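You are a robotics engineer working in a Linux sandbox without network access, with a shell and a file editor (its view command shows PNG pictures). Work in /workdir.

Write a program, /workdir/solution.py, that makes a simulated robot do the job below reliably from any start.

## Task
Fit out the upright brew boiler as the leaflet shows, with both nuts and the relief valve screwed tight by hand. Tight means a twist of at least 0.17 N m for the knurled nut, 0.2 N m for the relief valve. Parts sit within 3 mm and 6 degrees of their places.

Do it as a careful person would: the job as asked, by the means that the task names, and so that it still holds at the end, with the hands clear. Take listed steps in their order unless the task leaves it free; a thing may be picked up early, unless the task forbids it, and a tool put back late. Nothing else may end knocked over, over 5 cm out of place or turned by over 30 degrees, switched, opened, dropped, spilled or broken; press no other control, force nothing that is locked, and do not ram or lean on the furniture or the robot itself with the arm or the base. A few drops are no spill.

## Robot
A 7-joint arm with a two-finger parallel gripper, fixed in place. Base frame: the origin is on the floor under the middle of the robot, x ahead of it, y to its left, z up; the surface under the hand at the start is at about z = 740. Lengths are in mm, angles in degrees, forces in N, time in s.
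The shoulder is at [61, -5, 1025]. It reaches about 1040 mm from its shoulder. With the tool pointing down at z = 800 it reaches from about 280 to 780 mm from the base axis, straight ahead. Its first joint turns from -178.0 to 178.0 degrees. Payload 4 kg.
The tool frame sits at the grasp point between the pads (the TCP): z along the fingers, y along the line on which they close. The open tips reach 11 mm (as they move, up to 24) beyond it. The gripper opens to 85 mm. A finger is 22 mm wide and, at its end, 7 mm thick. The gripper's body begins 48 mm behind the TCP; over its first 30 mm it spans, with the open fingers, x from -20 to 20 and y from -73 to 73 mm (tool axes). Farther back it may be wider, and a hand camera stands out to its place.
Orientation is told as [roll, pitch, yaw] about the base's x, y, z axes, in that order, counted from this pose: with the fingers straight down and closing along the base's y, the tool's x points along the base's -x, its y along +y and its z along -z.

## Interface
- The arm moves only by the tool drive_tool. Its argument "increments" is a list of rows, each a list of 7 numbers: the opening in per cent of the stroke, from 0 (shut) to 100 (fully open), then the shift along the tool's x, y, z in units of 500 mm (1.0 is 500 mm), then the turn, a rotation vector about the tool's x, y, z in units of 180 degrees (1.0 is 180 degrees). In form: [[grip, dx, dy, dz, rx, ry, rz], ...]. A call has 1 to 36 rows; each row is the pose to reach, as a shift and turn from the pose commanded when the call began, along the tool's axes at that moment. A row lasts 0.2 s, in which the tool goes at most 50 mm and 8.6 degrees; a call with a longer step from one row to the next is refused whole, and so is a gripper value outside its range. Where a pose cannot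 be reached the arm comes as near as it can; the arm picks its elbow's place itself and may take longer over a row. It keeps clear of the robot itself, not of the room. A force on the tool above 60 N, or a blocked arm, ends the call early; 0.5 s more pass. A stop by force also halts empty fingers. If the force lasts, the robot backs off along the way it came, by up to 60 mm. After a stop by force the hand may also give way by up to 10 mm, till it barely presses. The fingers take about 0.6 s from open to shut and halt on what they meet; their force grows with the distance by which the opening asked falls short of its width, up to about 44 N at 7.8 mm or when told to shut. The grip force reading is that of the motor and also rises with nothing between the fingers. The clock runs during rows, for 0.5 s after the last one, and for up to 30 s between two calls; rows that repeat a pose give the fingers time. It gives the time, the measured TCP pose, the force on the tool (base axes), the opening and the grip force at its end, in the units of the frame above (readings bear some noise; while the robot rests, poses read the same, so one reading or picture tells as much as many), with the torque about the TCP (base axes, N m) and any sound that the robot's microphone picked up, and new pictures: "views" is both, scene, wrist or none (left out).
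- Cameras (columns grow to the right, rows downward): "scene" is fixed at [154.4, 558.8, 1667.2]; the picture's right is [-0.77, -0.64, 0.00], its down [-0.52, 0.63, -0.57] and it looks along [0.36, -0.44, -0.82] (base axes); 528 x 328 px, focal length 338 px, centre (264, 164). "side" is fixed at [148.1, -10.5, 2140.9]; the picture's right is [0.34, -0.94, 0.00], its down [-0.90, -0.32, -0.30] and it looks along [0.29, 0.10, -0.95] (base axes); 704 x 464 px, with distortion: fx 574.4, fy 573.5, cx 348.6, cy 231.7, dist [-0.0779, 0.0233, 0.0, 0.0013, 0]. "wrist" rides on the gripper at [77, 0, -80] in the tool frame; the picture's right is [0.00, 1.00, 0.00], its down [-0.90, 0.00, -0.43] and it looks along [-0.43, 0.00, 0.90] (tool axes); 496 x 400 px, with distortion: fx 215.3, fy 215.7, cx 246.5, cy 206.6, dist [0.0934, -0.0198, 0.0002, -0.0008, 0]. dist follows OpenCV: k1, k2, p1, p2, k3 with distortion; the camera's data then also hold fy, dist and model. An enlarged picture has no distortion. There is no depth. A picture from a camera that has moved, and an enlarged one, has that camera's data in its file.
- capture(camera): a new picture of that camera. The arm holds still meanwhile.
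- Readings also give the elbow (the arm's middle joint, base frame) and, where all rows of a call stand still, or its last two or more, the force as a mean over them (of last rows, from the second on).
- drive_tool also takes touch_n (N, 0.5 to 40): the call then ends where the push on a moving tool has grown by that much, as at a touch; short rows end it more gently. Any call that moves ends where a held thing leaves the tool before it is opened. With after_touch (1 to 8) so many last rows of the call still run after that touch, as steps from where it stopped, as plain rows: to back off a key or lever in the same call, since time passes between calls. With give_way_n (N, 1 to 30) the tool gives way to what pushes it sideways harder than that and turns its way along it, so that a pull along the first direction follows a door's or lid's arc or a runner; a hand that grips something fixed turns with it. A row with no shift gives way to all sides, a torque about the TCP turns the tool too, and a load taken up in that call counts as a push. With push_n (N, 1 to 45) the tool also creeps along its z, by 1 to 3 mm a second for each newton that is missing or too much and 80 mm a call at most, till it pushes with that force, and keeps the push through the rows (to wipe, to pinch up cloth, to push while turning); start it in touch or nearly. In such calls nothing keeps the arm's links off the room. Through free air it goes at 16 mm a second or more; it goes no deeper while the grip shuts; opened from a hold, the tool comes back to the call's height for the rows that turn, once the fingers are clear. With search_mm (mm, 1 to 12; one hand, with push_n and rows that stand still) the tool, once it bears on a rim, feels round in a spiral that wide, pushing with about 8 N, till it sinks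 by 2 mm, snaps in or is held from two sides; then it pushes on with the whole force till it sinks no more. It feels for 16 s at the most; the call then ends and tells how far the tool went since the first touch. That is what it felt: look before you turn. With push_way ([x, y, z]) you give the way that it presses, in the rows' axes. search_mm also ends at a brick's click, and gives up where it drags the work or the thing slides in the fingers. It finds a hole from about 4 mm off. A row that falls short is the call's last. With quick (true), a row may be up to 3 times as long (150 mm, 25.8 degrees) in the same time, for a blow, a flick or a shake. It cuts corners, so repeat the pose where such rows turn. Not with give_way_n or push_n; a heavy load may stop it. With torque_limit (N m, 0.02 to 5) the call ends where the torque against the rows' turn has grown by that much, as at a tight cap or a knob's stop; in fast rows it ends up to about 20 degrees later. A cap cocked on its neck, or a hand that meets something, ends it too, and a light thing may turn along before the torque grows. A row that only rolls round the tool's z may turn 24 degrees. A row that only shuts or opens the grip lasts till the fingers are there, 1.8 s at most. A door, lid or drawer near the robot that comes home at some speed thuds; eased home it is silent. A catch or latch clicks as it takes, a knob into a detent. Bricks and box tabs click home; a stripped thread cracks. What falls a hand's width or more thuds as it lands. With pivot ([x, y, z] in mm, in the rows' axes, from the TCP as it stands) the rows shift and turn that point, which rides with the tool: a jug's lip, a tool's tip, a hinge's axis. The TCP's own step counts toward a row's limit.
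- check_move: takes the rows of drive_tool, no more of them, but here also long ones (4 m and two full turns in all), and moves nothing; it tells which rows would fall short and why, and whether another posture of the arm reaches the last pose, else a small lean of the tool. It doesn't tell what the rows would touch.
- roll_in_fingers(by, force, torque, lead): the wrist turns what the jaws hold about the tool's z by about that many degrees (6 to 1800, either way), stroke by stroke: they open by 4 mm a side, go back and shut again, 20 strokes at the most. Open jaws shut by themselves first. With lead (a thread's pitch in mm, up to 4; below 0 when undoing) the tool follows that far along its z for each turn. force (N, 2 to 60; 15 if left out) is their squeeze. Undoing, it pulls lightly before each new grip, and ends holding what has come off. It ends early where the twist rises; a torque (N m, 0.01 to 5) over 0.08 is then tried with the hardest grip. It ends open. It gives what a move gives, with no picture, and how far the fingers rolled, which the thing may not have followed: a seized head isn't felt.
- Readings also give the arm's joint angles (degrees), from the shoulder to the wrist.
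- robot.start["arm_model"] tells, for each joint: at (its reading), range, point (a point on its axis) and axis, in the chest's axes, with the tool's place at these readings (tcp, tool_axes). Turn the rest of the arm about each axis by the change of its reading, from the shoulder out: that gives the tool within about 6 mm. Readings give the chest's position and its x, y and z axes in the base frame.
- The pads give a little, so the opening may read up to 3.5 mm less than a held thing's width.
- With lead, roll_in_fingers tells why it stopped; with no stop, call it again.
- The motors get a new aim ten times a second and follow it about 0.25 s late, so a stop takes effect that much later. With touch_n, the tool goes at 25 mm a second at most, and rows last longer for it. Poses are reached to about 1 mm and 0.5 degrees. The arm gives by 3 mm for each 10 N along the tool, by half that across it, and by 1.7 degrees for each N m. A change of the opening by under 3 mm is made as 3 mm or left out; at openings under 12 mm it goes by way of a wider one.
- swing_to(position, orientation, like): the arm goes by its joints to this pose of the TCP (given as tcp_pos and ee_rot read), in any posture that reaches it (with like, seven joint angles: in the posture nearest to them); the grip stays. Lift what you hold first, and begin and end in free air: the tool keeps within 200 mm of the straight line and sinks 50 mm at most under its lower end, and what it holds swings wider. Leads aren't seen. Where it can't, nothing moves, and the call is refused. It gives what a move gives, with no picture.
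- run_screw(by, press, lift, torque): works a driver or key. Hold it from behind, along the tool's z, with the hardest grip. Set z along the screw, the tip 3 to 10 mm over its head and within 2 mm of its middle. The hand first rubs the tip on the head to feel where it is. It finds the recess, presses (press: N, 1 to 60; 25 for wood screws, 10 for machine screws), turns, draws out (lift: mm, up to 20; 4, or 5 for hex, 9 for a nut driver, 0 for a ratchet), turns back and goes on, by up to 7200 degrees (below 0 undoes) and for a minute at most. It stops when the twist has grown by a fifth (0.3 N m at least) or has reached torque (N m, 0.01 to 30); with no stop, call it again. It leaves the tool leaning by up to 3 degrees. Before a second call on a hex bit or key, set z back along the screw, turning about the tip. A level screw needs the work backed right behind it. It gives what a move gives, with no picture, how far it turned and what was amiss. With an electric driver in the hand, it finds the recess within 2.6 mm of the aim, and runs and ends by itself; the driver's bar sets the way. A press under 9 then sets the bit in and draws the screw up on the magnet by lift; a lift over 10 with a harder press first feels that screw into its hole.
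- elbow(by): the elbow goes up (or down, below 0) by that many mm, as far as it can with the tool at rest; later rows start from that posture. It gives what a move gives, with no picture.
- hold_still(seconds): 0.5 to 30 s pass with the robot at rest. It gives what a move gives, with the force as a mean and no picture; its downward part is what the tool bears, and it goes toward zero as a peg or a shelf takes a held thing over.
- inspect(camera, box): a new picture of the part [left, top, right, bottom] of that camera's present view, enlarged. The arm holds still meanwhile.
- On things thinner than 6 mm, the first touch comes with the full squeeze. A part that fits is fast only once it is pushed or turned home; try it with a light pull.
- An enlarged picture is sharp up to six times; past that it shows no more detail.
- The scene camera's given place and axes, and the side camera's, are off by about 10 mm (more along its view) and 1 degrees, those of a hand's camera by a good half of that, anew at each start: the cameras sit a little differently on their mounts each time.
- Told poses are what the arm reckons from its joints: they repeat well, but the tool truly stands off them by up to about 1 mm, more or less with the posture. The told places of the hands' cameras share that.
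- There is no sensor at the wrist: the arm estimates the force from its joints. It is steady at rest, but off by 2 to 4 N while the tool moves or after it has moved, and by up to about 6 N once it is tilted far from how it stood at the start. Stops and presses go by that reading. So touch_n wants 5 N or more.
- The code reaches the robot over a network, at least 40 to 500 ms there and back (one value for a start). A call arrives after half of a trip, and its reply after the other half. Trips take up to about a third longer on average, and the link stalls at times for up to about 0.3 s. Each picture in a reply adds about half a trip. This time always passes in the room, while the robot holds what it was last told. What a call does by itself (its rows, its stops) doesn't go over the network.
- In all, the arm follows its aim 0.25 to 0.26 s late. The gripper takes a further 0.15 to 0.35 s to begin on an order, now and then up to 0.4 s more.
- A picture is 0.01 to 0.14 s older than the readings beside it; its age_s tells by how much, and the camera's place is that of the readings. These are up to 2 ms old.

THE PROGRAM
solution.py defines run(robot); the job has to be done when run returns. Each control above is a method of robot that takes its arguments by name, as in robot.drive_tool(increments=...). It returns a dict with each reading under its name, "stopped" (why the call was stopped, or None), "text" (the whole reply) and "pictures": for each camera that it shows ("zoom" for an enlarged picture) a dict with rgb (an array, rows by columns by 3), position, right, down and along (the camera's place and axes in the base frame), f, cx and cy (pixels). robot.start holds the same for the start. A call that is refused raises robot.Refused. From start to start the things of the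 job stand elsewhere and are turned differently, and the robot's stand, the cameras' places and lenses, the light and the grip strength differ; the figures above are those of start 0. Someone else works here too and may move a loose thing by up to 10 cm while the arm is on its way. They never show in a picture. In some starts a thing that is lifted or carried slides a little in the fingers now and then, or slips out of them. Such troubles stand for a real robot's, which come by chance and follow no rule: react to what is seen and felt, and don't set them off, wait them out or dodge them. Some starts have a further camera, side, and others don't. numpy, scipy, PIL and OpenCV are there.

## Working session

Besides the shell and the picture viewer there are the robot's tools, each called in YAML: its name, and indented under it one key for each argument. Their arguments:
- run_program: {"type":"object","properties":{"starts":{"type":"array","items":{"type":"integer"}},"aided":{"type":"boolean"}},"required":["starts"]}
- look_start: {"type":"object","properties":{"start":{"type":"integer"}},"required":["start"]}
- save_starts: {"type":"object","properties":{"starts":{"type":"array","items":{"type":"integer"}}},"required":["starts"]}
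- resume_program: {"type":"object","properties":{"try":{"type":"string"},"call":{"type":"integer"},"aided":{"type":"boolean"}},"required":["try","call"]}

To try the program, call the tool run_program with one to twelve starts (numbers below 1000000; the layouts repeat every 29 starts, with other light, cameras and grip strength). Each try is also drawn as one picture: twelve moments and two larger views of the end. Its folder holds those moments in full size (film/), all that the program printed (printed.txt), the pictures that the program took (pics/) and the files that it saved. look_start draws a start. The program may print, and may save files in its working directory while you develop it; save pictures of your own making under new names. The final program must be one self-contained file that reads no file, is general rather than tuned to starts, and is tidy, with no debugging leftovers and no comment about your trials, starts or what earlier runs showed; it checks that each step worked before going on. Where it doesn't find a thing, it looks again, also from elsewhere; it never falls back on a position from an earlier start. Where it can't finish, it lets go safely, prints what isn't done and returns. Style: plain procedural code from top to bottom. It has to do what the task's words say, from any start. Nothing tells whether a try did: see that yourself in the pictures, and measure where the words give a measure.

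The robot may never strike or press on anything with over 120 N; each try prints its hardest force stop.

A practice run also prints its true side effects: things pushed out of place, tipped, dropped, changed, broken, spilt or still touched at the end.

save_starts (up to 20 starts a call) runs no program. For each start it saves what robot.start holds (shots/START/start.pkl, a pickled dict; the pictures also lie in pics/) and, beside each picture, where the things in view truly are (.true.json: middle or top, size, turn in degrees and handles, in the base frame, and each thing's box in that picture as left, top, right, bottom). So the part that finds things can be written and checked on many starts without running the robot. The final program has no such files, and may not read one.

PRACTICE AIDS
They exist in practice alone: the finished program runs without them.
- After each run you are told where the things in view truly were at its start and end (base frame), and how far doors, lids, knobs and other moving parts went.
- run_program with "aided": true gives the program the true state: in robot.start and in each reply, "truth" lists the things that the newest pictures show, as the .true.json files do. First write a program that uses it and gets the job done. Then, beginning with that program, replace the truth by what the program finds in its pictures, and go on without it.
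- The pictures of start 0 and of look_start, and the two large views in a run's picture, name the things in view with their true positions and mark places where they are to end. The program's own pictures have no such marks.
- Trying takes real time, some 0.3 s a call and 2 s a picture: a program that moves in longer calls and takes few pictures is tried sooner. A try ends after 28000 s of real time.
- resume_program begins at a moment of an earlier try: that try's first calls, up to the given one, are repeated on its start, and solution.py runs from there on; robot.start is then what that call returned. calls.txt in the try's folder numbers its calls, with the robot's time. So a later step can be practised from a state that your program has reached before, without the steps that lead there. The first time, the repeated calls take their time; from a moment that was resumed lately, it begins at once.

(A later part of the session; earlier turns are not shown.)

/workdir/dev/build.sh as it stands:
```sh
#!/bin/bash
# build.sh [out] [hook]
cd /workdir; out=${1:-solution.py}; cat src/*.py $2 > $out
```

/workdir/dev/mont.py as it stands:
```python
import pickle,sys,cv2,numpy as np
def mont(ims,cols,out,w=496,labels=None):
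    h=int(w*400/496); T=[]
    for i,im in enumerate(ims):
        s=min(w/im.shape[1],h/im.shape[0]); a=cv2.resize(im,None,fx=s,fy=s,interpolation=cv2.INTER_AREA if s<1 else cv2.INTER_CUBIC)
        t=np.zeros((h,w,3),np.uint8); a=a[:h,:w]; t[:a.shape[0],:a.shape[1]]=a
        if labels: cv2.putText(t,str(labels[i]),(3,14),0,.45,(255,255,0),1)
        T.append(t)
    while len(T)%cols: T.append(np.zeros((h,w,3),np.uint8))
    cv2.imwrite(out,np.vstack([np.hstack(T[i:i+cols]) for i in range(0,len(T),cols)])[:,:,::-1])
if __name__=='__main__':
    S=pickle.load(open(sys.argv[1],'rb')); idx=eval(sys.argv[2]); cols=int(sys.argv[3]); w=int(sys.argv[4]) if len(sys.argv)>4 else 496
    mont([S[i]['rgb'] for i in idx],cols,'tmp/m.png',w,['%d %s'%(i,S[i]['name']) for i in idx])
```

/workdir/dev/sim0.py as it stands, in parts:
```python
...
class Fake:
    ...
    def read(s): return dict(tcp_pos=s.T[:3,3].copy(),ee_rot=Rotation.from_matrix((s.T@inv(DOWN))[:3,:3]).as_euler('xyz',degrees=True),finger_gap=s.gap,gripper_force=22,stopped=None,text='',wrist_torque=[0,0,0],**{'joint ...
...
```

```bash
cd /workdir && cat src/5_handling.py
```

```text
# ---------------------------------------------------------------- the job, part by part

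def hold(height, width, depths, leans, turns=None, squeeze=STROKE, corner=0):
    """Where the pads take a part: how high, across what width, how far the tips pass, at what leans and turns.

    Tips that do not pass it pinch a flat part off what it lies on; "corner" shifts it to their lower corner.
    """
    return SimpleNamespace(height=height, width=width, depths=depths, leans=leans, turns=turns or ALL_ROUND,
                           squeeze=squeeze, corner=corner)


def step(holds, seat, heights, turning=(), parent="boiler", thread=None):
    """How a part goes in.

    Its seat is given in its parent's frame. Of the three heights over that seat, it is lowered from the first,
    it is safely on or in below the second, and the fingers need room down to the third.
    "holds" put it in, those under "turning" only stand it up. A screwed part has a "thread".
    """
    entry, caught, slack = heights
    return SimpleNamespace(holds=holds, seat=seat, entry=entry, caught=caught, slack=slack, turning=turning,
                           parent=parent, thread=thread)


ATTEMPTS = 8
WEAK_GRIP = 30
SMALL_LEANS = (0, 6, -6, 12, -12, 18, -18)
ACROSS = {90: 0, 270: 0, 70: 0.8, 110: 0.8, 250: 0.8, 290: 0.8}
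ALL_ROUND = dict.fromkeys(range(0, 360, 15), 0)
PINCH_LEANS = (20, -20, 15, -15)
GASKET_HOLDS = [hold(1.4, 54, (3.4, 2), SMALL_LEANS, ACROSS, 3), hold(1.4, 54, (0,), (0,), ACROSS, 3),
                hold(1.4, 54, (0,), PINCH_LEANS, ACROSS, 3, corner=10)]
WASHER_HOLDS = [hold(1.1, 24, (3.1, 2), SMALL_LEANS, squeeze=3), hold(1.1, 24, (0,), PINCH_LEANS, squeeze=3, corner=10)]
NUT_HOLDS = [hold(6, 24, (4, 2), SMALL_LEANS + (28, -28))]
NUT_TURNING = [hold(6, 24, (4, 8), (45, -45))]
ELEMENT_TURNING = [hold(height, 32.5, (11, 7), (-50, -62, -75, -90, -105, 75, 90, 105)) for height in (52, 40)]
PROBE_HOLDS = [hold(60, 13.8, (8, 4), SMALL_LEANS + (-45,)), hold(62, 13.8, (4, 2), (-60, -68, -76, -90))]
PROBE_TURNING = [hold(60, 13.8, (4, 2), (75, 90, 105, -105))]
VALVE_TURNING = [hold(35, 23, (8, 5, 3.5), (-45, -60, -75, -90, -105, 60, 75, 90, 105))]

# Where a screwed part is turned: the height of the tips over its seat and its width, on its round and its hexagon.
NUT_THREAD = SimpleNamespace(torque=0.17, round=(5, 24), hexagon=None)
VALVE_THREAD = SimpleNamespace(torque=0.2, round=(36, 23), hexagon=(12, 29))

STEPS = {
    "gasket": step(GASKET_HOLDS, (PORT_X, 0, FLANGE_TOP), (33, 16, 4.5)),
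    "heating element": step([hold(90.5, 54, (7, 4, 1), SMALL_LEANS, ACROSS)], (PORT_X, 0, 43.2), (92, 7, 5),
                            ELEMENT_TURNING),
    "first nut": step(NUT_HOLDS, (PORT_X, STUD_Y, 138), (20, 10, 9), NUT_TURNING, thread=NUT_THREAD),
    "second nut": step(NUT_HOLDS, (PORT_X, -STUD_Y, 138), (20, 10, 9), NUT_TURNING, thread=NUT_THREAD),
    "thermostat probe": step(PROBE_HOLDS, (0, 0, 50.5), (50, 6, 3), PROBE_TURNING, "heating element"),
    "copper washer": step(WASHER_HOLDS, (NIPPLE_X, 0, 127.7), (20, 10, 4.5)),
    "relief valve": step([hold(35, 23, (10, 7), SMALL_LEANS)], (NIPPLE_X, 0, 129), (18, 9.5, 9), VALVE_TURNING,
                         thread=VALVE_THREAD)}


def seats(name):
    """The poses in which a part is fitted."""
    seat = state.things[STEPS[name].parent][1] @ frame(STEPS[name].seat)
    return [seat @ spin(turn) for turn in range(0, 360, PARTS[name].period or 15)]


def at_seat(name, pose, seat):
    """Whether a part at a pose sits within the leaflet's measures of a seat."""
    anchor, change = PARTS[name].anchor, inv(seat) @ pose
    return (norm(place(change, anchor) - anchor) < 2.5 and tilt_of(change) < 5
            and (PARTS[name].period != 180 or abs(wrap(yaw_of(change), 180)) < 5))


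def note_fitted(name, seat):
    state.fitted[name] = inv(state.things["boiler"][1]) @ seat
    state.things[name] = PARTS[name], seat


# ---------------------------------------------------------------- choosing a grasp

def cheapest(options, extra):
    """Of (cost, option) pairs, the option that costs least with its extra cost, and that sum."""
    best, least = None, np.inf
    for cost, option in sorted(options, key=lambda entry: entry[0]):
        if cost >= least:
            break
        total = cost + extra(option)
        if total < least:
            best, least = option, total
    return best, least


def crowding(goal, gaps, things):
    """What it costs to bring the hand to a pose along its fingers: 0 with room to spare, infinite without any."""
    tips = min(clearance(goal, gap, things, 2) for gap in gaps)
    if tips < 0.2:
        return np.inf
    sides = min(clearance(goal @ up(-back), max(gaps), things, 7) for back in (6, 20, 45))
    return np.inf if sides < 1.5 else 3 * max(0, 1.4 - tips) + 0.4 * (7 - sides)


def best_target(name, grasp, width, targets, entry, slack):
    """Which of the targets suits a part in a given grasp best (its index), and at what cost."""
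    options = []
    for k, target in enumerate(targets):
        goal = up(slack) @ target @ inv(grasp)
        cost = strain(goal)
        if np.isfinite(cost):
            hover = up(entry - slack) @ goal
            options.append((cost + strain(leaned_to_reach(hover, goal[:3, 3], 6) if entry > 40 else hover), k))
    return cheapest(options, lambda k: crowding(up(slack) @ targets[k] @ inv(grasp), (width + 7,), surroundings(name)))


def parking_spots(name):
    """Bare spots of the bench that are easy to reach and have room for a part."""
    room = cv2.distanceTransform(np.pad(state.bare, 1).astype(np.uint8), cv2.DIST_L2, 3)[1:-1, 1:-1] * CELL
    for other, where in surroundings(name):
        if other.radius < 80:
            room = np.minimum(room, norm(GROUND - place(where, other.middle), axis=-1) - other.radius)
    merit = (np.minimum(room, 100) - 0.1 * abs(norm(GROUND[..., :2] - SHOULDER[:2], axis=-1) - 480)
             - 1000 * (room < PARTS[name].radius + 12))
    spots = []
    while len(spots) < 7 and merit.max() > -500:
        spots.append(GROUND.reshape(-1, 3)[merit.argmax()])
        merit = merit - 1000 * (norm(GROUND - spots[-1], axis=-1) < 90)
    return spots


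def parking_slack(name):
    """From how high a part may be let down onto the bench: a flat one cannot fall over."""
    return 7 if PARTS[name].reversible else 1


def parked(model, spots, attitude=spin):
    """Poses of a part on spots of the bench, in an attitude that is a function of a free turn."""
    targets = []
    for spot, turn in product(spots, range(0, 360, 30)):
        turned = spin(heading(spot)) @ attitude(turn)
        middle, lowest = place(turned, model.middle), place(turned, model.corners)[:, 2].min()
        targets.append(frame((*(spot - middle)[:2], TABLE - lowest)) @ turned)
    return targets


def best_grasp(name, pose, things, parking=None):
    """The best way to take a part from among the things, to fit it or else to park it in one of some poses.

    A kind of grasp that has been used on the part before costs more, so that a new attempt tries another.
    """
    job, options = STEPS[name], []
    if parking is None:
        holds, aim = job.holds, (seats(name), job.entry, job.slack)
    else:
        holds, aim = [*job.holds, *job.turning], (parking, 25, parking_slack(name))
    for where in holds:
        for turn, tilt, depth in product(where.turns, where.leans, where.depths):
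            shift = np.sign(tilt) * where.corner, 0, depth - tip_reach(where.width)
            goal = pose @ up(where.height) @ spin(turn) @ DOWN @ lean(tilt) @ frame(shift)
            slant, kind = tilt_of(goal @ DOWN), (name, where.height, tilt)
            if slant < 60:
                cost = (strain(goal) + strain(within_reach(up(35) @ goal)) + abs(tilt) / 25 + slant / 60
                        + (where.depths.index(depth) / 2 if depth else 4) + where.turns[turn]
                        + norm(turn_of(inv(tool()) @ goal)) / 300 + 0.6 * state.grasps.count(kind))
                for spare in (12, 7) if depth else (7,):
                    plan = SimpleNamespace(goal=goal, hold=where, spare=spare, flat=not depth, kind=kind, parking=parking)
                    options.append((cost + (spare < 12), plan))

    def extra(plan):
        width = plan.hold.width
        if clearance(plan.goal, width + 2, [(PARTS[name], pose)], 1) < 0.1:
            return np.inf
        cost = crowding(plan.goal, (width, width + plan.spare), things)
        if np.isinf(cost):
            return cost
        return cost + best_target(name, inv(plan.goal) @ pose, width, *aim)[1]

    return cheapest(options, extra)[0]


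def plan_grasp(name):
    """A grasp in which a part can be fitted; else one to stand it up, or to lay it down better; or else None.

    The probe cannot stand. Where there is no room otherwise, the fingers may brush other loose parts aside.
    """
    (model, pose), spots = state.things[name], parking_spots(name)
    upright = None if model is PROBE else parked(model, spots)

    def lying(turn):
        return lean(model.tilts[2]) @ spin(turn)

    for brushed in ([name], set(PARTS) - set(state.fitted)):
        things = surroundings(*brushed)
        plan = best_grasp(name, pose, things) or (upright and best_grasp(name, pose, things, upright))
        if not plan and STEPS[name].turning:
            good = [spot for spot in spots if best_grasp(name, parked(model, [spot], lying)[0], things, upright)]
            plan = best_grasp(name, pose, things, parked(model, good, lying))
        if plan:
            return plan
    return None


# ---------------------------------------------------------------- taking a part

def look_at_part(name):
    """Measure a part's pose from close by, with the hand turned as it is likely to take it."""
    (model, pose), plan = state.things[name], plan_grasp(name)
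    middle = place(pose, model.middle)
    pictures = two_pictures(middle, model.radius, plan.goal if plan else spin(heading(middle) + 180) @ DOWN)
    explain(pictures, surroundings(name), [(model, pose)])
    pose, sure = locate(model, [place(pose, model.anchor)], pictures, surroundings(name), pose)
    if sure < 0.35:
        raise Trouble(f"the {name} is no longer where it was")
    state.things[name] = model, pose


def pick(name, plan):
    """Close the fingers on a part and lift it clear. For one that lies flat, the tips first feel for the bench."""
    model, pose = state.things[name]
    width = plan.hold.width
    state.grasps.append(plan.kind)
    grip(width + plan.spare)
    travel(within_reach(plan.goal @ up(-model.radius / 2 - 20)))
    settle(plan.goal @ up(-18))
    if glide(plan.goal @ up(7 * plan.flat), 2 if plan.flat else 4, touch_n=8):
        if norm((tool() - plan.goal)[:3, 3]) > 3.5:
            raise Trouble(f"the fingers met something on the way to the {name}")
        glide(up(-1 if plan.flat else 0.5) @ tool())
    grasp = inv(tool()) @ pose
    grip(width - plan.hold.squeeze)
    if abs(state.reading["finger_gap"] - width + 0.2) > 2:
        raise Trouble(f"the fingers did not close on the {name}")
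    state.held, state.width = (model, grasp), state.reading["finger_gap"]
    del state.things[name]
    rise(55 if model is PROBE else 35)


def look_at_held():
    """Measure how the held part sits in the fingers, where it may have slid or turned. False if it is not seen."""
    model, grasp = state.held
    anchor = place(tool() @ grasp, model.anchor)
    picture = snap_at(anchor, min(model.radius, 50) + 14)
    picture.hand, hand, trials = picture.hand[:1], picture.tool, []
    views, between_pads = views_of(model, anchor, [sort_colours(picture)]), (0, 0, tip_reach(state.width) - 6)
    changes = [*product((0, 3, 5, 7, 10), (0, 9, -9, 20, -20), [0]), *product((0, 3, 6), [0], (5, -5, 10, -10))]
    for slide, swing, twist in changes:
        step = np.r_[0, 0, -slide, swing * hand[:3, 1]]
        guess = nudge(hand @ grasp, step, place(inv(grasp), between_pads)) @ spin(twist)
        pose, support = fit(model, guess, views, (1, 1, 0.7, 0.3, 0.3, 1), round(2 + 1.2 * zoom_at(picture, anchor)))
        sure = cover(model, pose[None], views, True)[0] * (0.3 + 0.7 * support)
        trials.append((sure - 0.08 * (slide != 0) - 0.08 * (swing != 0) - 0.04 * (twist != 0), pose))
    sure, pose = max(trials, key=lambda trial: trial[0])
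    if sure > 0.2:
        state.held = model, inv(hand) @ pose
    return sure > 0.2


def let_go(name, spare):
    """Open the fingers, and draw them back from the part."""
    (model, grasp), state.held = state.held, None
    state.things[name] = model, tool() @ grasp
    grip(state.width + 8)
    if spare > 8:
        grip(state.width + spare)
    draw_back(22 + spare)


def park(name, poses=None):
    """Set the held part down on the bench: in one of some poses (or upright) if that can be done, else anyhow."""
    look_at_held()
    model, spots = PARTS[name], parking_spots(name)
    choices = [(poses or parked(model, spots), parking_slack(name))]
    for hand, slack in ((tool(), 4), (DOWN, 7)):
        hanging = frame(turn=turn_of(hand @ state.held[1]))
        choices.append((parked(model, spots, lambda turn: spin(turn) @ hanging), slack))
    for targets, slack in choices:
        k, _ = best_target(name, state.held[1], state.width, targets, 25, slack)
        if k is not None:
            break
    else:
        raise Trouble(f"there is no place to set the {name} down")
    travel(up(20) @ targets[k] @ inv(state.held[1]))
    look_at_held()
    goal = targets[k] @ inv(state.held[1])
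    settle(up(8) @ goal)
    if not glide(up(-12) @ goal, 2, touch_n=6) or tool()[2, 3] > goal[2, 3] + slack + 4:
        raise Trouble(f"the {name} did not come to stand")
    let_go(name, 24)


def take(name):
    """Get a part into the fingers in a way in which it can be fitted, unless it sits in its place already."""
    for _ in range(4):
        if name not in state.things:
            survey(name)
        look_at_part(name)
        for seat in seats(name):
            if at_seat(name, state.things[name][1], seat):
                note_fitted(name, seat)
                return
        plan = plan_grasp(name)
        if plan is None:
            raise Trouble(f"the {name} cannot be grasped as it lies")
        pick(name, plan)
        if plan.parking is None:
            return
        park(name, plan.parking)
    raise Trouble(f"the {name} would not stand up")


# ---------------------------------------------------------------- fitting a part

def look_at_boiler(name, turned):
    """Measure the boiler, and the part that the named one goes into, from straight above."""
    top = place(state.things["boiler"][1], (0, 0, FLANGE_TOP))
    goal = turned.copy()
    goal[:3, 3] = top + (0, 0, 215) - turned[:3, :3] @ state.camera[:3, 3]
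    while min(clearance(goal, state.opening, surroundings()), load_clearance(goal, surroundings())) < 24:
        goal = up(10) @ goal
    travel(within_reach(goal))
    pictures = [snap_at(top, 78)]
    if not track_boiler(pictures, 10):
        raise Trouble("the boiler is no longer where it was")
    parent = STEPS[name].parent
    if parent != "boiler":
        pose, _ = fit(*state.things[parent], pictures, (2, 2, 0.01, 0.01, 0.01, 2), 5, surroundings(parent, "boiler"))
        state.things[parent] = PARTS[parent], pose


def put_in(name):
    """Lower the held part until it bears on its seat, and let it go there. If it catches, look and try again."""
    job = STEPS[name]
    for aside in ((0, 0), (0, 0), (1.2, 0), (-1.2, 0), (0, 1.2), (0, -1.2)):
        k, _ = best_target(name, state.held[1], state.width, seats(name), job.entry, job.slack)
        if k is None:
            break
        look_at_boiler(name, seats(name)[k] @ inv(state.held[1]))
        if not look_at_held():
            break
        seated = seats(name)[k] @ inv(state.held[1])
        seated = frame(place(spin(yaw_of(seated @ DOWN)), (*aside, 0))) @ seated
        heights = np.linspace(job.entry, -7, min(37, round(job.entry / 2.4) + 4))
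        way = [leaned_to_reach(up(height) @ seated, seated[:3, 3], 6) for height in heights]
        travel(way[0])
        settle(way[0])
        if drive(way[1:], touch_n=6) and tool()[2, 3] < seated[2, 3] + job.caught:
            let_go(name, 8)
            note_fitted(name, seats(name)[k])
            return
        drive([pose for pose in way[::-3] if pose[2, 3] > tool()[2, 3]] + [way[0]])
    park(name)
    raise Trouble(f"the {name} would not go in")


def screw(torque):
    """Roll what is between the fingers clockwise, for a minute or up to a torque, and turn the open hand back.

    Return how far the fingers rolled, and whether the torque was reached.
    """
    start, joint = tool(), state.reading["joint angles"][6]
    try:
        reply = state.reading = state.robot.roll_in_fingers(by=1080, force=15, torque=torque, lead=1)
    except state.robot.Refused as refusal:
        raise Trouble(f"the turn was refused: {refusal}") from None
    wound = joint - reply["joint angles"][6]
    wound += wrap(yaw_of(inv(start) @ tool()) - wound)
    drive([tool() @ spin(-angle) for angle in np.linspace(0, wound, 2 + int(abs(wound) / 20))[1:]], reply["finger_gap"])
    if reply["stopped"] and "asked" not in reply["stopped"]:
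        raise Trouble(reply["stopped"])
    return reply["fingers rolled"], bool(reply["stopped"])


def turning_pose(name, height, width):
    """The tool's pose for turning a screwed part, with the tips at a height over its seat."""
    tips = seats(name)[0][:3, 3] + (0, 0, height)
    pose = frame(tips, (0, 0, heading(tips) + 270)) @ DOWN @ up(-tip_reach(width))
    return leaned_to_reach(pose, tips + (0, 0, 4), 10)


def nip(name, height, width):
    """Give a tight part a last turn with the hardest grip, in which the fingers slip. Return that grip's force."""
    grip(width + 9)
    settle(turning_pose(name, height, width))
    grip(0)
    force = state.reading["gripper_force"]
    drive([tool() @ spin(angle) for angle in range(8, 65, 8)])
    grip(width + 9)
    return force


def tighten(name):
    """Screw a part down until, taken afresh, it stands more than the torque that it needs and hardly turns.

    The margin over that torque shrinks from one go to the next, for the fingers may slip before it.
    The hand eases off at such a stop, so nips follow: on a hexagon too, if there is one and the grip is weak.
    """
    thread = STEPS[name].thread
    start, width = turning_pose(name, *thread.round), thread.round[1]
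    grip(width + 9)
    travel(within_reach(start @ up(-25)))
    for margin in (0.06, 0.06, 0.06, 0.035, 0.035, 0.02, 0.01):
        settle(start)
        grip(width - 3)
        if abs(state.reading["finger_gap"] - width) > 2:
            del state.fitted[name]
            raise Trouble(f"the {name} is not on its thread")
        rolled, tight = screw(thread.torque + margin)
        if tight and rolled < 90:
            break
    else:
        raise Trouble(f"the {name} does not get tight")
    weak = nip(name, *thread.round) < WEAK_GRIP
    nip(name, *(thread.hexagon if weak and thread.hexagon else thread.round))
    settle(start)
    draw_back(30)


def check(name):
    """See that a part sits in its place, by its edges and its colours."""
    model, seat = state.things[name]
    outward = heading(seat[:3, 3]) + 180
    turned = spin(outward + np.clip(wrap(yaw_of(tool() @ DOWN) - outward), -100, 100)) @ DOWN
    pictures = two_pictures(place(seat, model.anchor), min(model.radius, 50), turned)
    pose, support = fit(model, seat, pictures, (3, 3, 3, 3, 3, 6), 12, surroundings(name))
    looks = [look_up(picture, np.any([picture.masks[colour] for colour in model.palette], axis=0),
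                     place(pose, model.skin)) for picture in pictures]
    coloured = np.concatenate([values[shown] for values, shown in looks] + [[0]]).mean()
    if support < 0.48 or coloured < 0.5 or not at_seat(name, pose, seat):
        if not STEPS[name].thread:
            del state.fitted[name]
        raise Trouble(f"the {name} is not seen in its place")


# ---------------------------------------------------------------- the whole job

def recover():
    """Get the hand clear after a mishap, and the arm back into its usual posture."""
    with suppress(Trouble):
        if not state.held:
            grip(state.reading["finger_gap"] + 10)
        rise(100 if state.held else 60)
    joints = state.reading["joint angles"]
    if abs(joints[2]) > 90 or joints[5] < 0 or abs(joints[6] - np.clip(posture(tool()).roll, -120, 120)) > 50:
        with suppress(Trouble):
            rise(max(0, 1000 - tool()[2, 3]))
        unwind()


def install(name):
    """Do one step of the leaflet, looking at everything anew after each mishap. True if it is seen to be done."""
    for attempt in range(ATTEMPTS):
        try:
            if attempt:
                recover()
                survey(name)
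            if name not in state.fitted and not state.held:
                take(name)
            if state.held:
                put_in(name)
            if STEPS[name].thread:
                tighten(name)
            check(name)
            return True
        except Trouble as trouble:
            print(f"Trouble with the {name}: {trouble}.")
    return False


def leave(name):
    """Set down what the hand still holds, and get it clear of everything."""
    for _ in range(3):
        try:
            recover()
            if state.held:
                park(name)
            return
        except Trouble as trouble:
            print(f"Trouble in clearing the hand: {trouble}.")
    if state.held:
        glide(up(TABLE - tool()[2, 3]) @ tool(), 4, touch_n=8)
        let_go(name, 24)


def run(robot):
    vars(state).update(robot=robot, reading=robot.start, calibrated=False, cast=None, opening=STROKE, held=None,
                       width=0, things={}, fitted={}, grasps=[])
    unwind()
    note_camera()
    undone = list(STEPS)
    for name in STEPS:
        if install(name):
            undone.remove(name)
        elif name not in state.fitted:
            break
    leave(name)
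    print(f"Not done: {', '.join(undone)}." if undone else "The boiler is fitted out.")
```

```bash
cd /workdir && cat dev/hook_log.py; echo -------; cat dev/sim0.py; echo -------; cat dev/sim1.py; echo -------; cat dev/e5.py; echo ------; cat dev/lg.sh dev/rl.sh
```

```text
# ======== dev hook
import pickle, traceback, time as _time
np.set_printoptions(precision=1, suppress=True, linewidth=200)
CAMERA = frame((77, 0, -80)) @ lean(-25.46) @ spin(90)
GUARD = 1700; LOG = open('log.txt', 'w'); PICS = []; EVENTS = []; DEPTH = [0]; TRUTH = {}; CALLS = [0]
def log(*a):
    LOG.write('%6.1f #%d ' % (state.reading['t'] if hasattr(state, 'reading') else 0, CALLS[0]) + '  ' * DEPTH[0] + ' '.join(str(x) for x in a) + '\n'); LOG.flush()
def _sh(pose, model=None):
    if pose is None: return 'None'
    return '%s yaw %.1f tilt %.1f' % (place(pose, model.middle if model else (0, 0, 0)), yaw_of(pose), tilt_of(pose))
def _nm(model):
    return next((n for n, m in [*PARTS.items(), ('boiler', BOILER)] if m is model), '?')
def _truth(name):
    return [(t['centre'], t.get('yaw'), t.get('tilt')) for t in TRUTH.get('last', []) if name.split()[-1] in t['name']]
class _Robot:
    def __init__(s, r): s.r = r; s.start = r.start; s.Refused = r.Refused
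    def __getattr__(s, k):
        f = getattr(s.r, k)
        def call(**kw):
            r = f(**kw); CALLS[0] += 1
            if r.get('t', 0) > GUARD or CALLS[0] > 2000: raise KeyboardInterrupt('time guard')
            if r.get('truth'): TRUTH['last'] = r['truth']
            if k == 'drive_tool':
                lim = {a: b for a, b in kw.items() if a != 'increments'}
                log('. drive n=%d g=%.1f' % (len(kw['increments']), kw['increments'][-1][0] * .85), lim or '', '->', r['tcp_pos'], r['ee_rot'], 'gap', r['finger_gap'], 'F', r['force'], 'T', r['wrist_torque'], 'q', np.round(r['joint angles']).astype(int), r['stopped'] or '', [l for l in r['text'].split('\n') if 'ound' in l or 'reach' in l] or '')
            elif k != 'inspect': log('. ' + k, kw, r.get('tcp_pos'), r.get('ee_rot'), r.get('joint angles'), 'F', r.get('force'), r.get('stopped'), r.get('fingers rolled', ''), r.get('strokes', ''), [l for l in r['text'].split('\n') if 'ound' in l] or '')
            if k == 'roll_in_fingers':
                t = s.r.capture(camera='wrist').get('truth') or []
                log('  grip', r.get('gripper_force'), 'truth', [(x['name'][-6:], x['centre'], x['yaw']) for x in t if 'nut' in x['name'] or 'valve' in x['name'] or 'boiler' in x['name']])
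            elif k == 'inspect' and not PICS: log('inspect keys', list(r))
            return r
        return call
def _wrap(fname, before=None, after=None):
    f = globals()[fname]
    def g(*a, **k):
        if before is not None: log('>', fname, before(*a, **k))
        DEPTH[0] += 1; t0 = _time.process_time()
        try: r = f(*a, **k)
        finally: DEPTH[0] -= 1
        if after: log('<', fname, after(r, *a, **k), 'cpu %.1f' % (_time.process_time() - t0))
        return r
    globals()[fname] = g
_snap = snap
def snap(box):
    p = _snap(box)
    p.id = len(PICS)
    PICS.append(dict(jpg=cv2.imencode('.jpg', p.rgb.astype(np.uint8), [1, 97])[1], f=p.f, centre=p.centre, size=p.size, tool=p.tool.copy(), gap=p.gap, id=p.id,
                     held=state.held and (_nm(state.held[0]), state.held[1]), truth=TRUTH.get('last'), camera=state.camera, cast=state.cast,
                     things={n: (next((i for i, k in enumerate(BOARD_KINDS) if k[0] is m), None) if n.startswith('board') else m.bodies[0].outline if n.startswith('bin') else None, w) for n, (m, w) in state.things.items()}))
    log('snap', p.id)
    return p
_first = lambda *a, **k: a[0] if a and isinstance(a[0], str) else ''
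for _n in 'install take put_in tighten check recover park pick'.split():
    if _n in globals(): _wrap(_n, _first)
_wrap('survey', _first, lambda r, *a: '\n' + ''.join('        %s %s\n' % (n, _sh(w, m)) for n, (m, w) in state.things.items()) + ' cam %s %s' % ((inv(CAMERA) @ state.camera)[:3, 3], turn_of(inv(CAMERA) @ state.camera).round(2).tolist()))
_wrap('locate', None, lambda r, m, *a: '%s %s sure %.2f truth %s' % (_nm(m), _sh(r[0], m), r[1], _truth(_nm(m))))
_wrap('track_boiler', None, lambda r, *a: '%s %s truth %s' % (r, _sh(state.things['boiler'][1]), _truth('boiler')))
_wrap('plan_grasp', None, lambda r, n: '%s parking %s slant %.0f goal %s spare %d flat %d' % (n, r.parking and 'tilt %.0f' % tilt_of(r.parking[0]), tilt_of(r.goal @ DOWN), r.goal[:3, 3], r.spare, r.flat) if r else 'NONE')
_fit = fit
def fit(model, pose, pictures, spread, *a, **k):
    r = _fit(model, pose, pictures, spread, *a, **k)
    if len(pictures) <= 2 and traceback.extract_stack()[-2].name not in ('<genexpr>', 'refine', 'look_at_held'):
        d = inv(pose) @ r[0]; log('fit', _nm(model), _sh(r[0], model), 'moved', d[:3, 3], turn_of(d), 'support %.2f' % r[1])
    return r
_wrap('refine', None, None)
_lah = look_at_held
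def look_at_held(*a):
    g = state.held[1]; ok = _lah(*a); d = state.held[1] @ inv(g); m = state.held[0]
    log('held moved', ok, place(state.held[1], m.anchor) - place(g, m.anchor), turn_of(d), 'world', _sh(tool() @ state.held[1], m), 'truth', _truth(_nm(m)))
    return ok
_print = print
def print(*a):
    log('PRINT', *a); _print('%.0f' % state.reading['t'], *a)
_run = run
def run(robot):
    try: _run(_Robot(robot))
    except BaseException: log(traceback.format_exc()); _print(traceback.format_exc()[-900:])
    finally:
        log('END cpu %.0f' % _time.process_time())
        pickle.dump(dict(pics=PICS, bare=getattr(state, 'bare', None), bench=getattr(state, 'bench', None)), open('data.pkl', 'wb'))
-------
# planner-only dry run on the saved layouts, with a kinematic stand-in for the robot
exec(open('/workdir/dev/h.py').read())
import json,traceback
class Fake:
    Refused=type('Refused',(Exception,),{})
    def __init__(s): s.T=frame((450,100,1080),(0,0,-90))@DOWN; s.t=0; s.gap=85.; s.q7=posture(s.T).roll
    def read(s): return dict(tcp_pos=s.T[:3,3].copy(),ee_rot=Rotation.from_matrix((s.T@inv(DOWN))[:3,:3]).as_euler('xyz',degrees=True),finger_gap=s.gap,gripper_force=22,stopped=None,text='',wrist_torque=[0,0,0],**{'joint angles':[0]*6+[s.q7]})
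    def drive_tool(s,increments,**k):
        T0=s.T; last=T0
        for r in increments:
            T=T0@frame(np.array(r[1:4])*500,np.array(r[4:])*180); d=inv(last)@T; w=turn_of(d)
            assert norm(d[:3,3])<=50 and (norm(w)<=8.6 or (norm(w[:2])<.01 and abs(w[2])<=24)),(d[:3,3],w)
            a=posture(T); s.q7+=wrap(a.roll-s.q7); assert abs(s.q7)<176 and 255<a.reach<728,(s.q7,a.reach); last=T; s.t+=.2
        who=[f.name for f in traceback.extract_stack()]; s.T=up(12 if 'park' in who else 7)@last if k.get('touch_n')==6 else last@up(-6) if FLAT[0] and k.get('touch_n')==8 else last; s.t+=.7; s.gap=max(increments[-1][0]*.85,s.width); r=s.read()
        if k.get('touch_n')==6: r['stopped']='asked'
        return r
    def roll_in_fingers(s,**k):
        s.calls+=1; a=250 if s.calls<2 else 20; s.T=s.T@frame((0,0,3),(0,0,a)); s.q7-=a; assert abs(s.q7)<175,s.q7; s.gap=s.width+11; r=s.read(); r['fingers rolled']=a
        if s.calls==2: r['stopped']='asked'; L.append('[%.1f]'%tilt_of(s.T@DOWN))
        return r
def layout(s):
    T={}
    for f in glob.glob('/workdir/shots/%d/pics/*.true.json'%s):
        d=json.load(open(f))
        if isinstance(d,dict): d=d.get('things') or d.get('truth') or list(d.values())[0]
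        for t in d: T[(t['name'],tuple(t['centre']))]=t
    return list(T.values())
snap=snap_at=lambda *a:SimpleNamespace(gap=55,tool=tool()); sort_colours=lambda p:p; explain=lambda *a:None; look_at_held=lambda:True; FLAT=[0]; track_boiler=lambda *a:True
locate=lambda m,sp,p,th,g:(g,1); fit=lambda m,p,*a,**k:(p,1)
_pick=pick
def pick(name,plan):
    FLAT[0]=plan.flat; R.width=plan.hold.width-.5; _pick(name,plan)
    g=inv(state.held[1]); L.append('%s(a%.0f s%.0f)'%(name.split()[-1][:4]+'*'*(plan.spare<12),tilt_of(g@DOWN),tilt_of(plan.goal@DOWN)))
def scene(s,rng):
    L=layout(s); g=lambda n:[t for t in L if n in t['name']]; th={}
    b=g('boiler')[0]; th['boiler']=BOILER,tpose(b)
    if rng.random()<FLIP: th['boiler']=BOILER,tpose(b)@spin(rng.uniform(0,360))
    th['leaflet']=LEAFLET,frame((b['centre'][0]+233,b['centre'][1]+rng.uniform(-80,80),TABLE),(0,0,-88))@frame((0,-96,0))@LEAFLET_SLOPE
    if distance([th['leaflet']],np.linspace(np.r_[g('element')[0]['centre'][:2],740],np.r_[g('element')[0]['centre'][:2],840],9))<50: del th['leaflet']
    p,k=g('probe')[0],g('gasket')[0]
    th['board 1']=BOARD_KINDS[0][0],tpose(p)@frame((50,-45,0)); th['board 2']=BOARD_KINDS[1][0],tpose(k)@frame((45,-45,0))
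    th['gasket']=GASKET,tpose(k)@up(16); th['thermostat probe']=PROBE,tpose(p)@up(12.4); th['copper washer']=WASHER,tpose(g('washer')[0])@up(16)
    for n,t in [('heating element',g('element')[0]),('relief valve',g('valve')[0]),('first nut',g('nut')[0]),('second nut',g('nut')[1])]:
        m=PARTS[n]; mid=np.array([0,0,50.5]) if m is ELEMENT else m.middle; opts=[]
        for a in rng.permutation(72)*5 if t['tilt'] else [t['yaw']]:
            P=frame(t['centre'],(0,0,a))@lean(t['tilt'])@spin(rng.choice([66,114]) if m is ELEMENT and t['tilt'] else 0)@frame(-mid)
            opts.append((min(-1.5,distance(list(th.values()),place(P,m.corners))),P))
        th[n]=m,max(opts,key=lambda o:o[0])[1]
    return th
_travel=travel
def travel(goal):
    global GOAL
    GOAL=goal; _travel(goal)
GOAL=None
seed=int(sys.argv[2]) if len(sys.argv)>2 else 0; FLIP=.0 if seed==0 else 1
for s in eval(sys.argv[1]):
    rng=np.random.default_rng(s+100*seed); R=Fake(); R.width=0; L=[]; t0=time.time()
    vars(state).update(robot=R,reading=R.read(),camera=CAMERA,opening=85.,held=None,width=0,things=scene(s,rng),fitted={},grasps=[])
    b=state.things['boiler'][1]; state.bare=(GROUND[...,0]>b[0,3]-280)&(GROUND[...,0]<b[0,3]+135)&(abs(GROUND[...,1]-b[1,3]-60)<540)
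    for n,z in (('boiler',(180,150)),('board 1',(175,195)),('board 2',(175,195))): state.bare&=~within(state.things[n][1],z)
    try:
        keep=dict(state.things); state.things={}; state.cast=0
        for rows in ((490, 600, 0), (640, 430, 70), (400, 680, -60))[:1+2*(seed==7)]: sweep(*rows)
        state.things={'boiler':keep['boiler']}; calibrate([]); state.things=keep
        for name in STEPS:
            take(name); put_in(name)
            if STEPS[name].thread:
                R.width=STEPS[name].thread.round[1]; R.calls=0; tighten(name); R.width=0
            m,seat=state.things[name]; o=heading(seat[:3,3])+180; two_pictures(place(seat,m.anchor),min(m.radius,50),spin(o+np.clip(wrap(yaw_of(tool()@DOWN)-o),-100,100))@DOWN)
    except (Trouble,AssertionError) as e: L.append('FAIL %s %r @%s'%(name,e,[f.name for f in traceback.extract_tb(e.__traceback__)][1:]))
    pickle.dump((state.things,state.bare,R.T,GOAL,state.held,R.gap),open('tmp/fail%d.pkl'%s,'wb'))
    print(s,'%.0fs cpu %.0f'%(R.t,time.time()-t0),' '.join(L),flush=True)
-------
# dry run: a part lies somewhere after a slip
src=open('/workdir/dev/sim0.py').read(); exec(src[:src.index('seed=int(')]); FLIP=0
names=[n for n in STEPS if any(w in n for w in sys.argv[2].split(','))]; N=int(sys.argv[3]); seed=int(sys.argv[4]) if len(sys.argv)>4 else 0
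from collections import Counter
tally=Counter()
for s in eval(sys.argv[1]):
  for name in names:
    for k in range(N):
        rng=np.random.default_rng([s,k,seed,len(name)]); R=Fake(); R.width=0; L=[]; t0=time.time()
        vars(state).update(robot=R,reading=R.read(),camera=CAMERA,opening=85.,held=None,width=0,things=scene(s,rng),fitted={},grasps=[])
        b=state.things['boiler'][1]; state.bare=(GROUND[...,0]>b[0,3]-280)&(GROUND[...,0]<b[0,3]+135)&(abs(GROUND[...,1]-b[1,3]-60)<540)
        for n,z in (('boiler',(180,150)),('board 1',(175,195)),('board 2',(175,195))): state.bare&=~within(state.things[n][1],z)
        for n in STEPS:
            if n==name: break
            note_fitted(n,seats(n)[0])
        m,p0=state.things.pop(name); things=surroundings()
        tilt={'gasket':[0],'copper washer':[0],'thermostat probe':[89],'relief valve':[93],'heating element':[83]}.get(name,[0,90])
        while True:
            u=rng.uniform(0.1,1); xy=p0[:2,3]*(1-u)+u*(b[:2,3]+rng.normal(size=2)*40)+rng.normal(size=2)*45
            P=spin(rng.uniform(0,360))@lean(rng.choice(tilt))@spin(rng.choice([66,114]) if m is ELEMENT else 0)
            pts=np.r_[m.corners,m.skin]; P=frame((*(xy-place(P,m.middle)[:2]),TABLE-place(P,m.corners)[:,2].min()+0.4*(m in (GASKET,WASHER))))@P
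            ok=[z for z in (0,8,120) if distance(things,place(up(z+.3)@P,pts))>0 and (z==0 or distance(things,np.r_[xy,TABLE+z-4][None])<0)]
            if ok and b[0,3]-270<xy[0]<b[0,3]+125: break
        state.things[name]=m,up(ok[0])@P; keep=dict(state.things); local=place(inv(b),np.r_[xy,0])[:2]
        try: take(name); put_in(name); res='ok'
        except (Trouble,AssertionError) as e:
            res='FAIL'; print(s,k,name,'z',ok[0],'tilt %.0f'%tilt_of(P),'r %.0f'%norm(local),xy.round(),L,repr(e)[:70],[f.name for f in traceback.extract_tb(e.__traceback__)][1:],'cpu %.0f'%(time.time()-t0),flush=True)
        tally[name,res]+=1
print(sorted(tally.items()))
-------

def drop(name, where, h, tilt=0):
    take(name)
    g = frame(where + (0, 0, h), (0, 0, heading(where) + 270)) @ DOWN @ lean(tilt)
    travel(within_reach(g)); state.held = None; grip(state.width + 25); log('DROPPED', name)
    state.robot.hold_still(seconds=1); recover()
def _run(robot):
    vars(state).update(robot=robot, reading=robot.start, calibrated=False, cast=None, opening=STROKE, held=None, width=0, things={}, fitted={})
    unwind(); note_camera(); survey('gasket')
    drop('gasket', parking_spots('gasket')[0], 70); print('gasket', install('gasket'))
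    print('element', install('heating element'))
    drop('thermostat probe', parking_spots('gasket')[0], 130, 15); print('probe', install('thermostat probe'))
    drop('copper washer', parking_spots('gasket')[0], 80); print('washer', install('copper washer'))
    drop('first nut', place(state.things['boiler'][1], (22, 40, 120)), 75); print('nut', install('first nut'))
------
#!/bin/bash
# lg.sh run from-pattern [n]: compact log
sed -n "/$2/,\$p" runs/$1/log.txt | sed -E 's/\. drive //; s/the torque grew.*/TQ/; s/stopped in //; s/the force on the tool changed.*/TOUCH/; s/ T \[[^]]*\]//; s/ q \[[^]]*\]//' | head -${3:-60} | cut -c1-${4:-210}
#!/bin/bash
for r in "$@"; do echo "== $r"; grep -E "roll_in|  grip |PRINT|> tighten" runs/$r/log.txt | sed -E "s/\{'by': 1080, 'force': 15, 'torque': ([0-9.]{3,5})[0-9]*, 'lead': 1\} \[[^]]*\] \[[^]]*\] \[[^]]*\] F \[[^]]*\]/\1/; s/the twist at the wrist rose to the torque asked for/STOP/; s/\.0//g; s/ +/ /g" | cut -c1-200; done
```

```bash
cd /workdir && sed -i 's/0.4\*(m in (GASKET,WASHER))/0.4*(m is GASKET or m is WASHER)/' dev/sim1.py && cat dev/h.py | head -30 && (timeout 560 python3 dev/sim0.py "range(0,10)" > tmp/s0a.txt 2>&1 & timeout 560 python3 dev/sim0.py "range(10,20)" > tmp/s0b.txt 2>&1; wait); cat tmp/s0a.txt tmp/s0b.txt | cut -c1-260
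```

```text
import glob,pickle,sys,time
sys.path.insert(0,'/workdir/dev')
from mont import mont
for _f in sorted(glob.glob('/workdir/src/*.py')): exec(compile(open(_f).read(),_f,'exec'))
CAMERA = frame((77, 0, -80)) @ lean(-25.46) @ spin(90)
np.set_printoptions(precision=2,suppress=True,linewidth=170)
def revive(p):
    if hasattr(p,'jpg'): p.rgb=cv2.imdecode(p.jpg,1)
    rgb=p.rgb=p.rgb.astype(np.float32); smooth=np.log(cv2.GaussianBlur(rgb,(0,0),0.8)+8)
    p.logs=cv2.GaussianBlur(np.log(rgb+25),(0,0),0.8); p.tint=smooth[...,:2]-smooth[...,1:]
    if not hasattr(p,'hand'): p.hand=[(fingers(p.gap),p.tool)]
    return p
def load(s,run='008'):
    D=pickle.load(open('/workdir/runs/%s_start%d/data.pkl'%(run,s),'rb'))
    for k,v in D.items():
        if k=='truth': continue
        for p in (v if isinstance(v,list) else [v]): revive(p)
    state.camera=CAMERA.copy(); state.things={}; state.fitted={}; balance_colours(D['sweep'])
    for k,v in D.items():
        if k=='truth': continue
        for p in (v if isinstance(v,list) else [v]): sort_colours(p)
    return D
def tpose(t): return frame((t['centre'][0],t['centre'][1],TABLE),(0,0,t['yaw']))
def overlay(p,things,scale=2,gain=1.,crop=None):
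    im=cv2.resize(np.clip(p.rgb*gain,0,255).astype(np.uint8),None,fx=scale,fy=scale,interpolation=cv2.INTER_CUBIC); eye=eye_of(p); U=[]
    for model,pose in things:
        sight=place(inv(pose),eye[:3,3])-model.edges[:,:3]
        one,other=(sight*model.edges[:,6:9]).sum(1)>0,(sight*model.edges[:,9:12]).sum(1)>0
        e=model.edges[(one!=other)|(one&(model.edges[:,12]>0))]; P=place(pose,e[:,:3]); P=P[~hidden(things,P,eye[:3,3])]
        for u in (pixels(p,P)+.5)*scale-.5:
0 375s cpu 14 gask(a0 s0) elem(a0 s0) nut(a0 s0) [0.0] nut(a0 s0) [0.0] prob(a0 s0) wash(a0 s0) valv(a105 s12) valv(a75 s18) valv(a12 s12) [0.0]
1 344s cpu 4 gask(a6 s6) elem(a0 s0) nut(a0 s0) [0.0] nut(a0 s0) [0.0] prob(a0 s0) wash(a0 s0) valv(a60 s33) valv(a0 s0) [0.0]
2 369s cpu 5 gask(a0 s0) elem(a0 s0) nut(a0 s0) [0.0] nut(a0 s0) [0.0] prob(a0 s0) wash(a0 s0) valv(a60 s33) valv(a0 s0) [0.0]
3 376s cpu 12 gask(a18 s18) elem(a0 s0) nut(a0 s0) [0.0] nut(a0 s0) [0.0] prob(a0 s0) wash(a6 s6) valv(a90 s3) valv(a60 s33) valv(a0 s0) [0.0]
4 364s cpu 4 gask(a18 s18) elem(a0 s0) nut(a0 s0) [0.0] nut(a0 s0) [0.0] prob(a0 s0) wash(a6 s6) valv(a60 s14) valv(a0 s0) [0.0]
5 362s cpu 6 gask(a0 s0) elem(a0 s0) nut(a12 s12) [0.0] nut(a0 s0) [0.0] prob(a6 s6) wash(a0 s0) valv(a60 s33) valv(a18 s18) [0.0]
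6 369s cpu 12 gask(a0 s0) elem(a0 s0) nut(a0 s0) [0.0] nut(a0 s0) [0.0] prob(a12 s12) wash(a6 s6) valv(a90 s12) valv(a60 s33) valv(a6 s6) [0.0]
7 349s cpu 4 gask(a0 s0) elem(a0 s0) nut(a0 s0) [0.0] nut(a0 s0) [0.0] prob(a0 s0) wash(a0 s0) valv(a45 s33) valv(a0 s0) [0.0]
8 354s cpu 6 gask(a0 s0) elem(a0 s0) nut(a28 s5) [0.0] nut(a0 s0) [0.0] prob(a0 s0) wash(a0 s0) valv(a60 s33) valv(a0 s0) [0.0]
9 386s cpu 9 gask(a12 s12) elem*(a50 s39) elem(a0 s0) nut(a6 s6) [0.0] nut(a0 s0) [0.0] prob(a0 s0) wash(a0 s0) valv(a60 s33) valv(a6 s6) [0.0]
10 394s cpu 5 gask(a18 s18) elem(a75 s12) elem(a0 s0) nut(a0 s0) [0.0] nut(a0 s0) [0.0] prob(a0 s0) wash(a0 s0) valv(a60 s33) valv(a12 s12) [0.0]
11 362s cpu 5 gask(a0 s0) elem(a0 s0) nut(a0 s0) [0.0] nut(a0 s28) [0.0] prob(a0 s0) wash(a12 s12) valv(a60 s33) valv(a18 s18) [5.0]
12 372s cpu 11 gask(a0 s0) elem(a0 s0) nut(a0 s0) [0.0] nut(a0 s0) [0.0] prob(a0 s0) wash(a0 s0) valv(a90 s3) valv(a60 s33) valv(a0 s0) [0.0]
13 341s cpu 5 gask(a0 s0) elem(a12 s12) nut(a0 s0) [0.0] nut(a0 s0) [0.0] prob(a0 s0) wash(a0 s0) valv(a60 s33) valv(a0 s0) [0.0]
14 353s cpu 7 gask(a0 s0) elem(a0 s0) nut(a0 s0) [0.0] nut(a28 s9) [0.0] prob(a0 s0) wash(a0 s0) valv(a75 s18) valv(a6 s6) [0.0]
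15 378s cpu 10 gask(a0 s0) elem(a18 s18) nut(a0 s0) [0.0] nut(a28 s12) [0.0] prob(a0 s0) wash(a0 s0) valv(a105 s12) valv(a75 s18) valv(a0 s0) [0.0]
16 352s cpu 4 gask(a0 s0) elem(a0 s0) nut(a0 s0) [0.0] nut(a0 s0) [0.0] prob(a0 s0) wash(a0 s0) valv(a60 s16) valv(a0 s0) [0.0]
17 351s cpu 4 gask(a0 s0) elem(a0 s0) nut(a0 s0) [0.0] nut(a0 s0) [0.0] prob(a0 s0) wash(a0 s0) valv(a60 s33) valv(a0 s0) [0.0]
18 356s cpu 5 gask(a0 s0) elem(a0 s0) nut(a0 s0) [0.0] nut(a0 s0) [0.0] prob(a0 s0) wash(a0 s0) valv(a75 s18) valv(a0 s0) [0.0]
19 359s cpu 6 gask(a12 s12) elem(a6 s6) nut(a6 s6) [0.0] nut(a0 s0) [0.0] prob(a6 s6) wash(a12 s12) valv(a75 s18) valv(a18 s18) [4.2]
```

```bash
cd /workdir && dev/build.sh solution.py dev/hook_log.py && python3 -c "import ast;ast.parse(open('solution.py').read())" && cp -r src tmp/src_026
```

```text
(no output)
```

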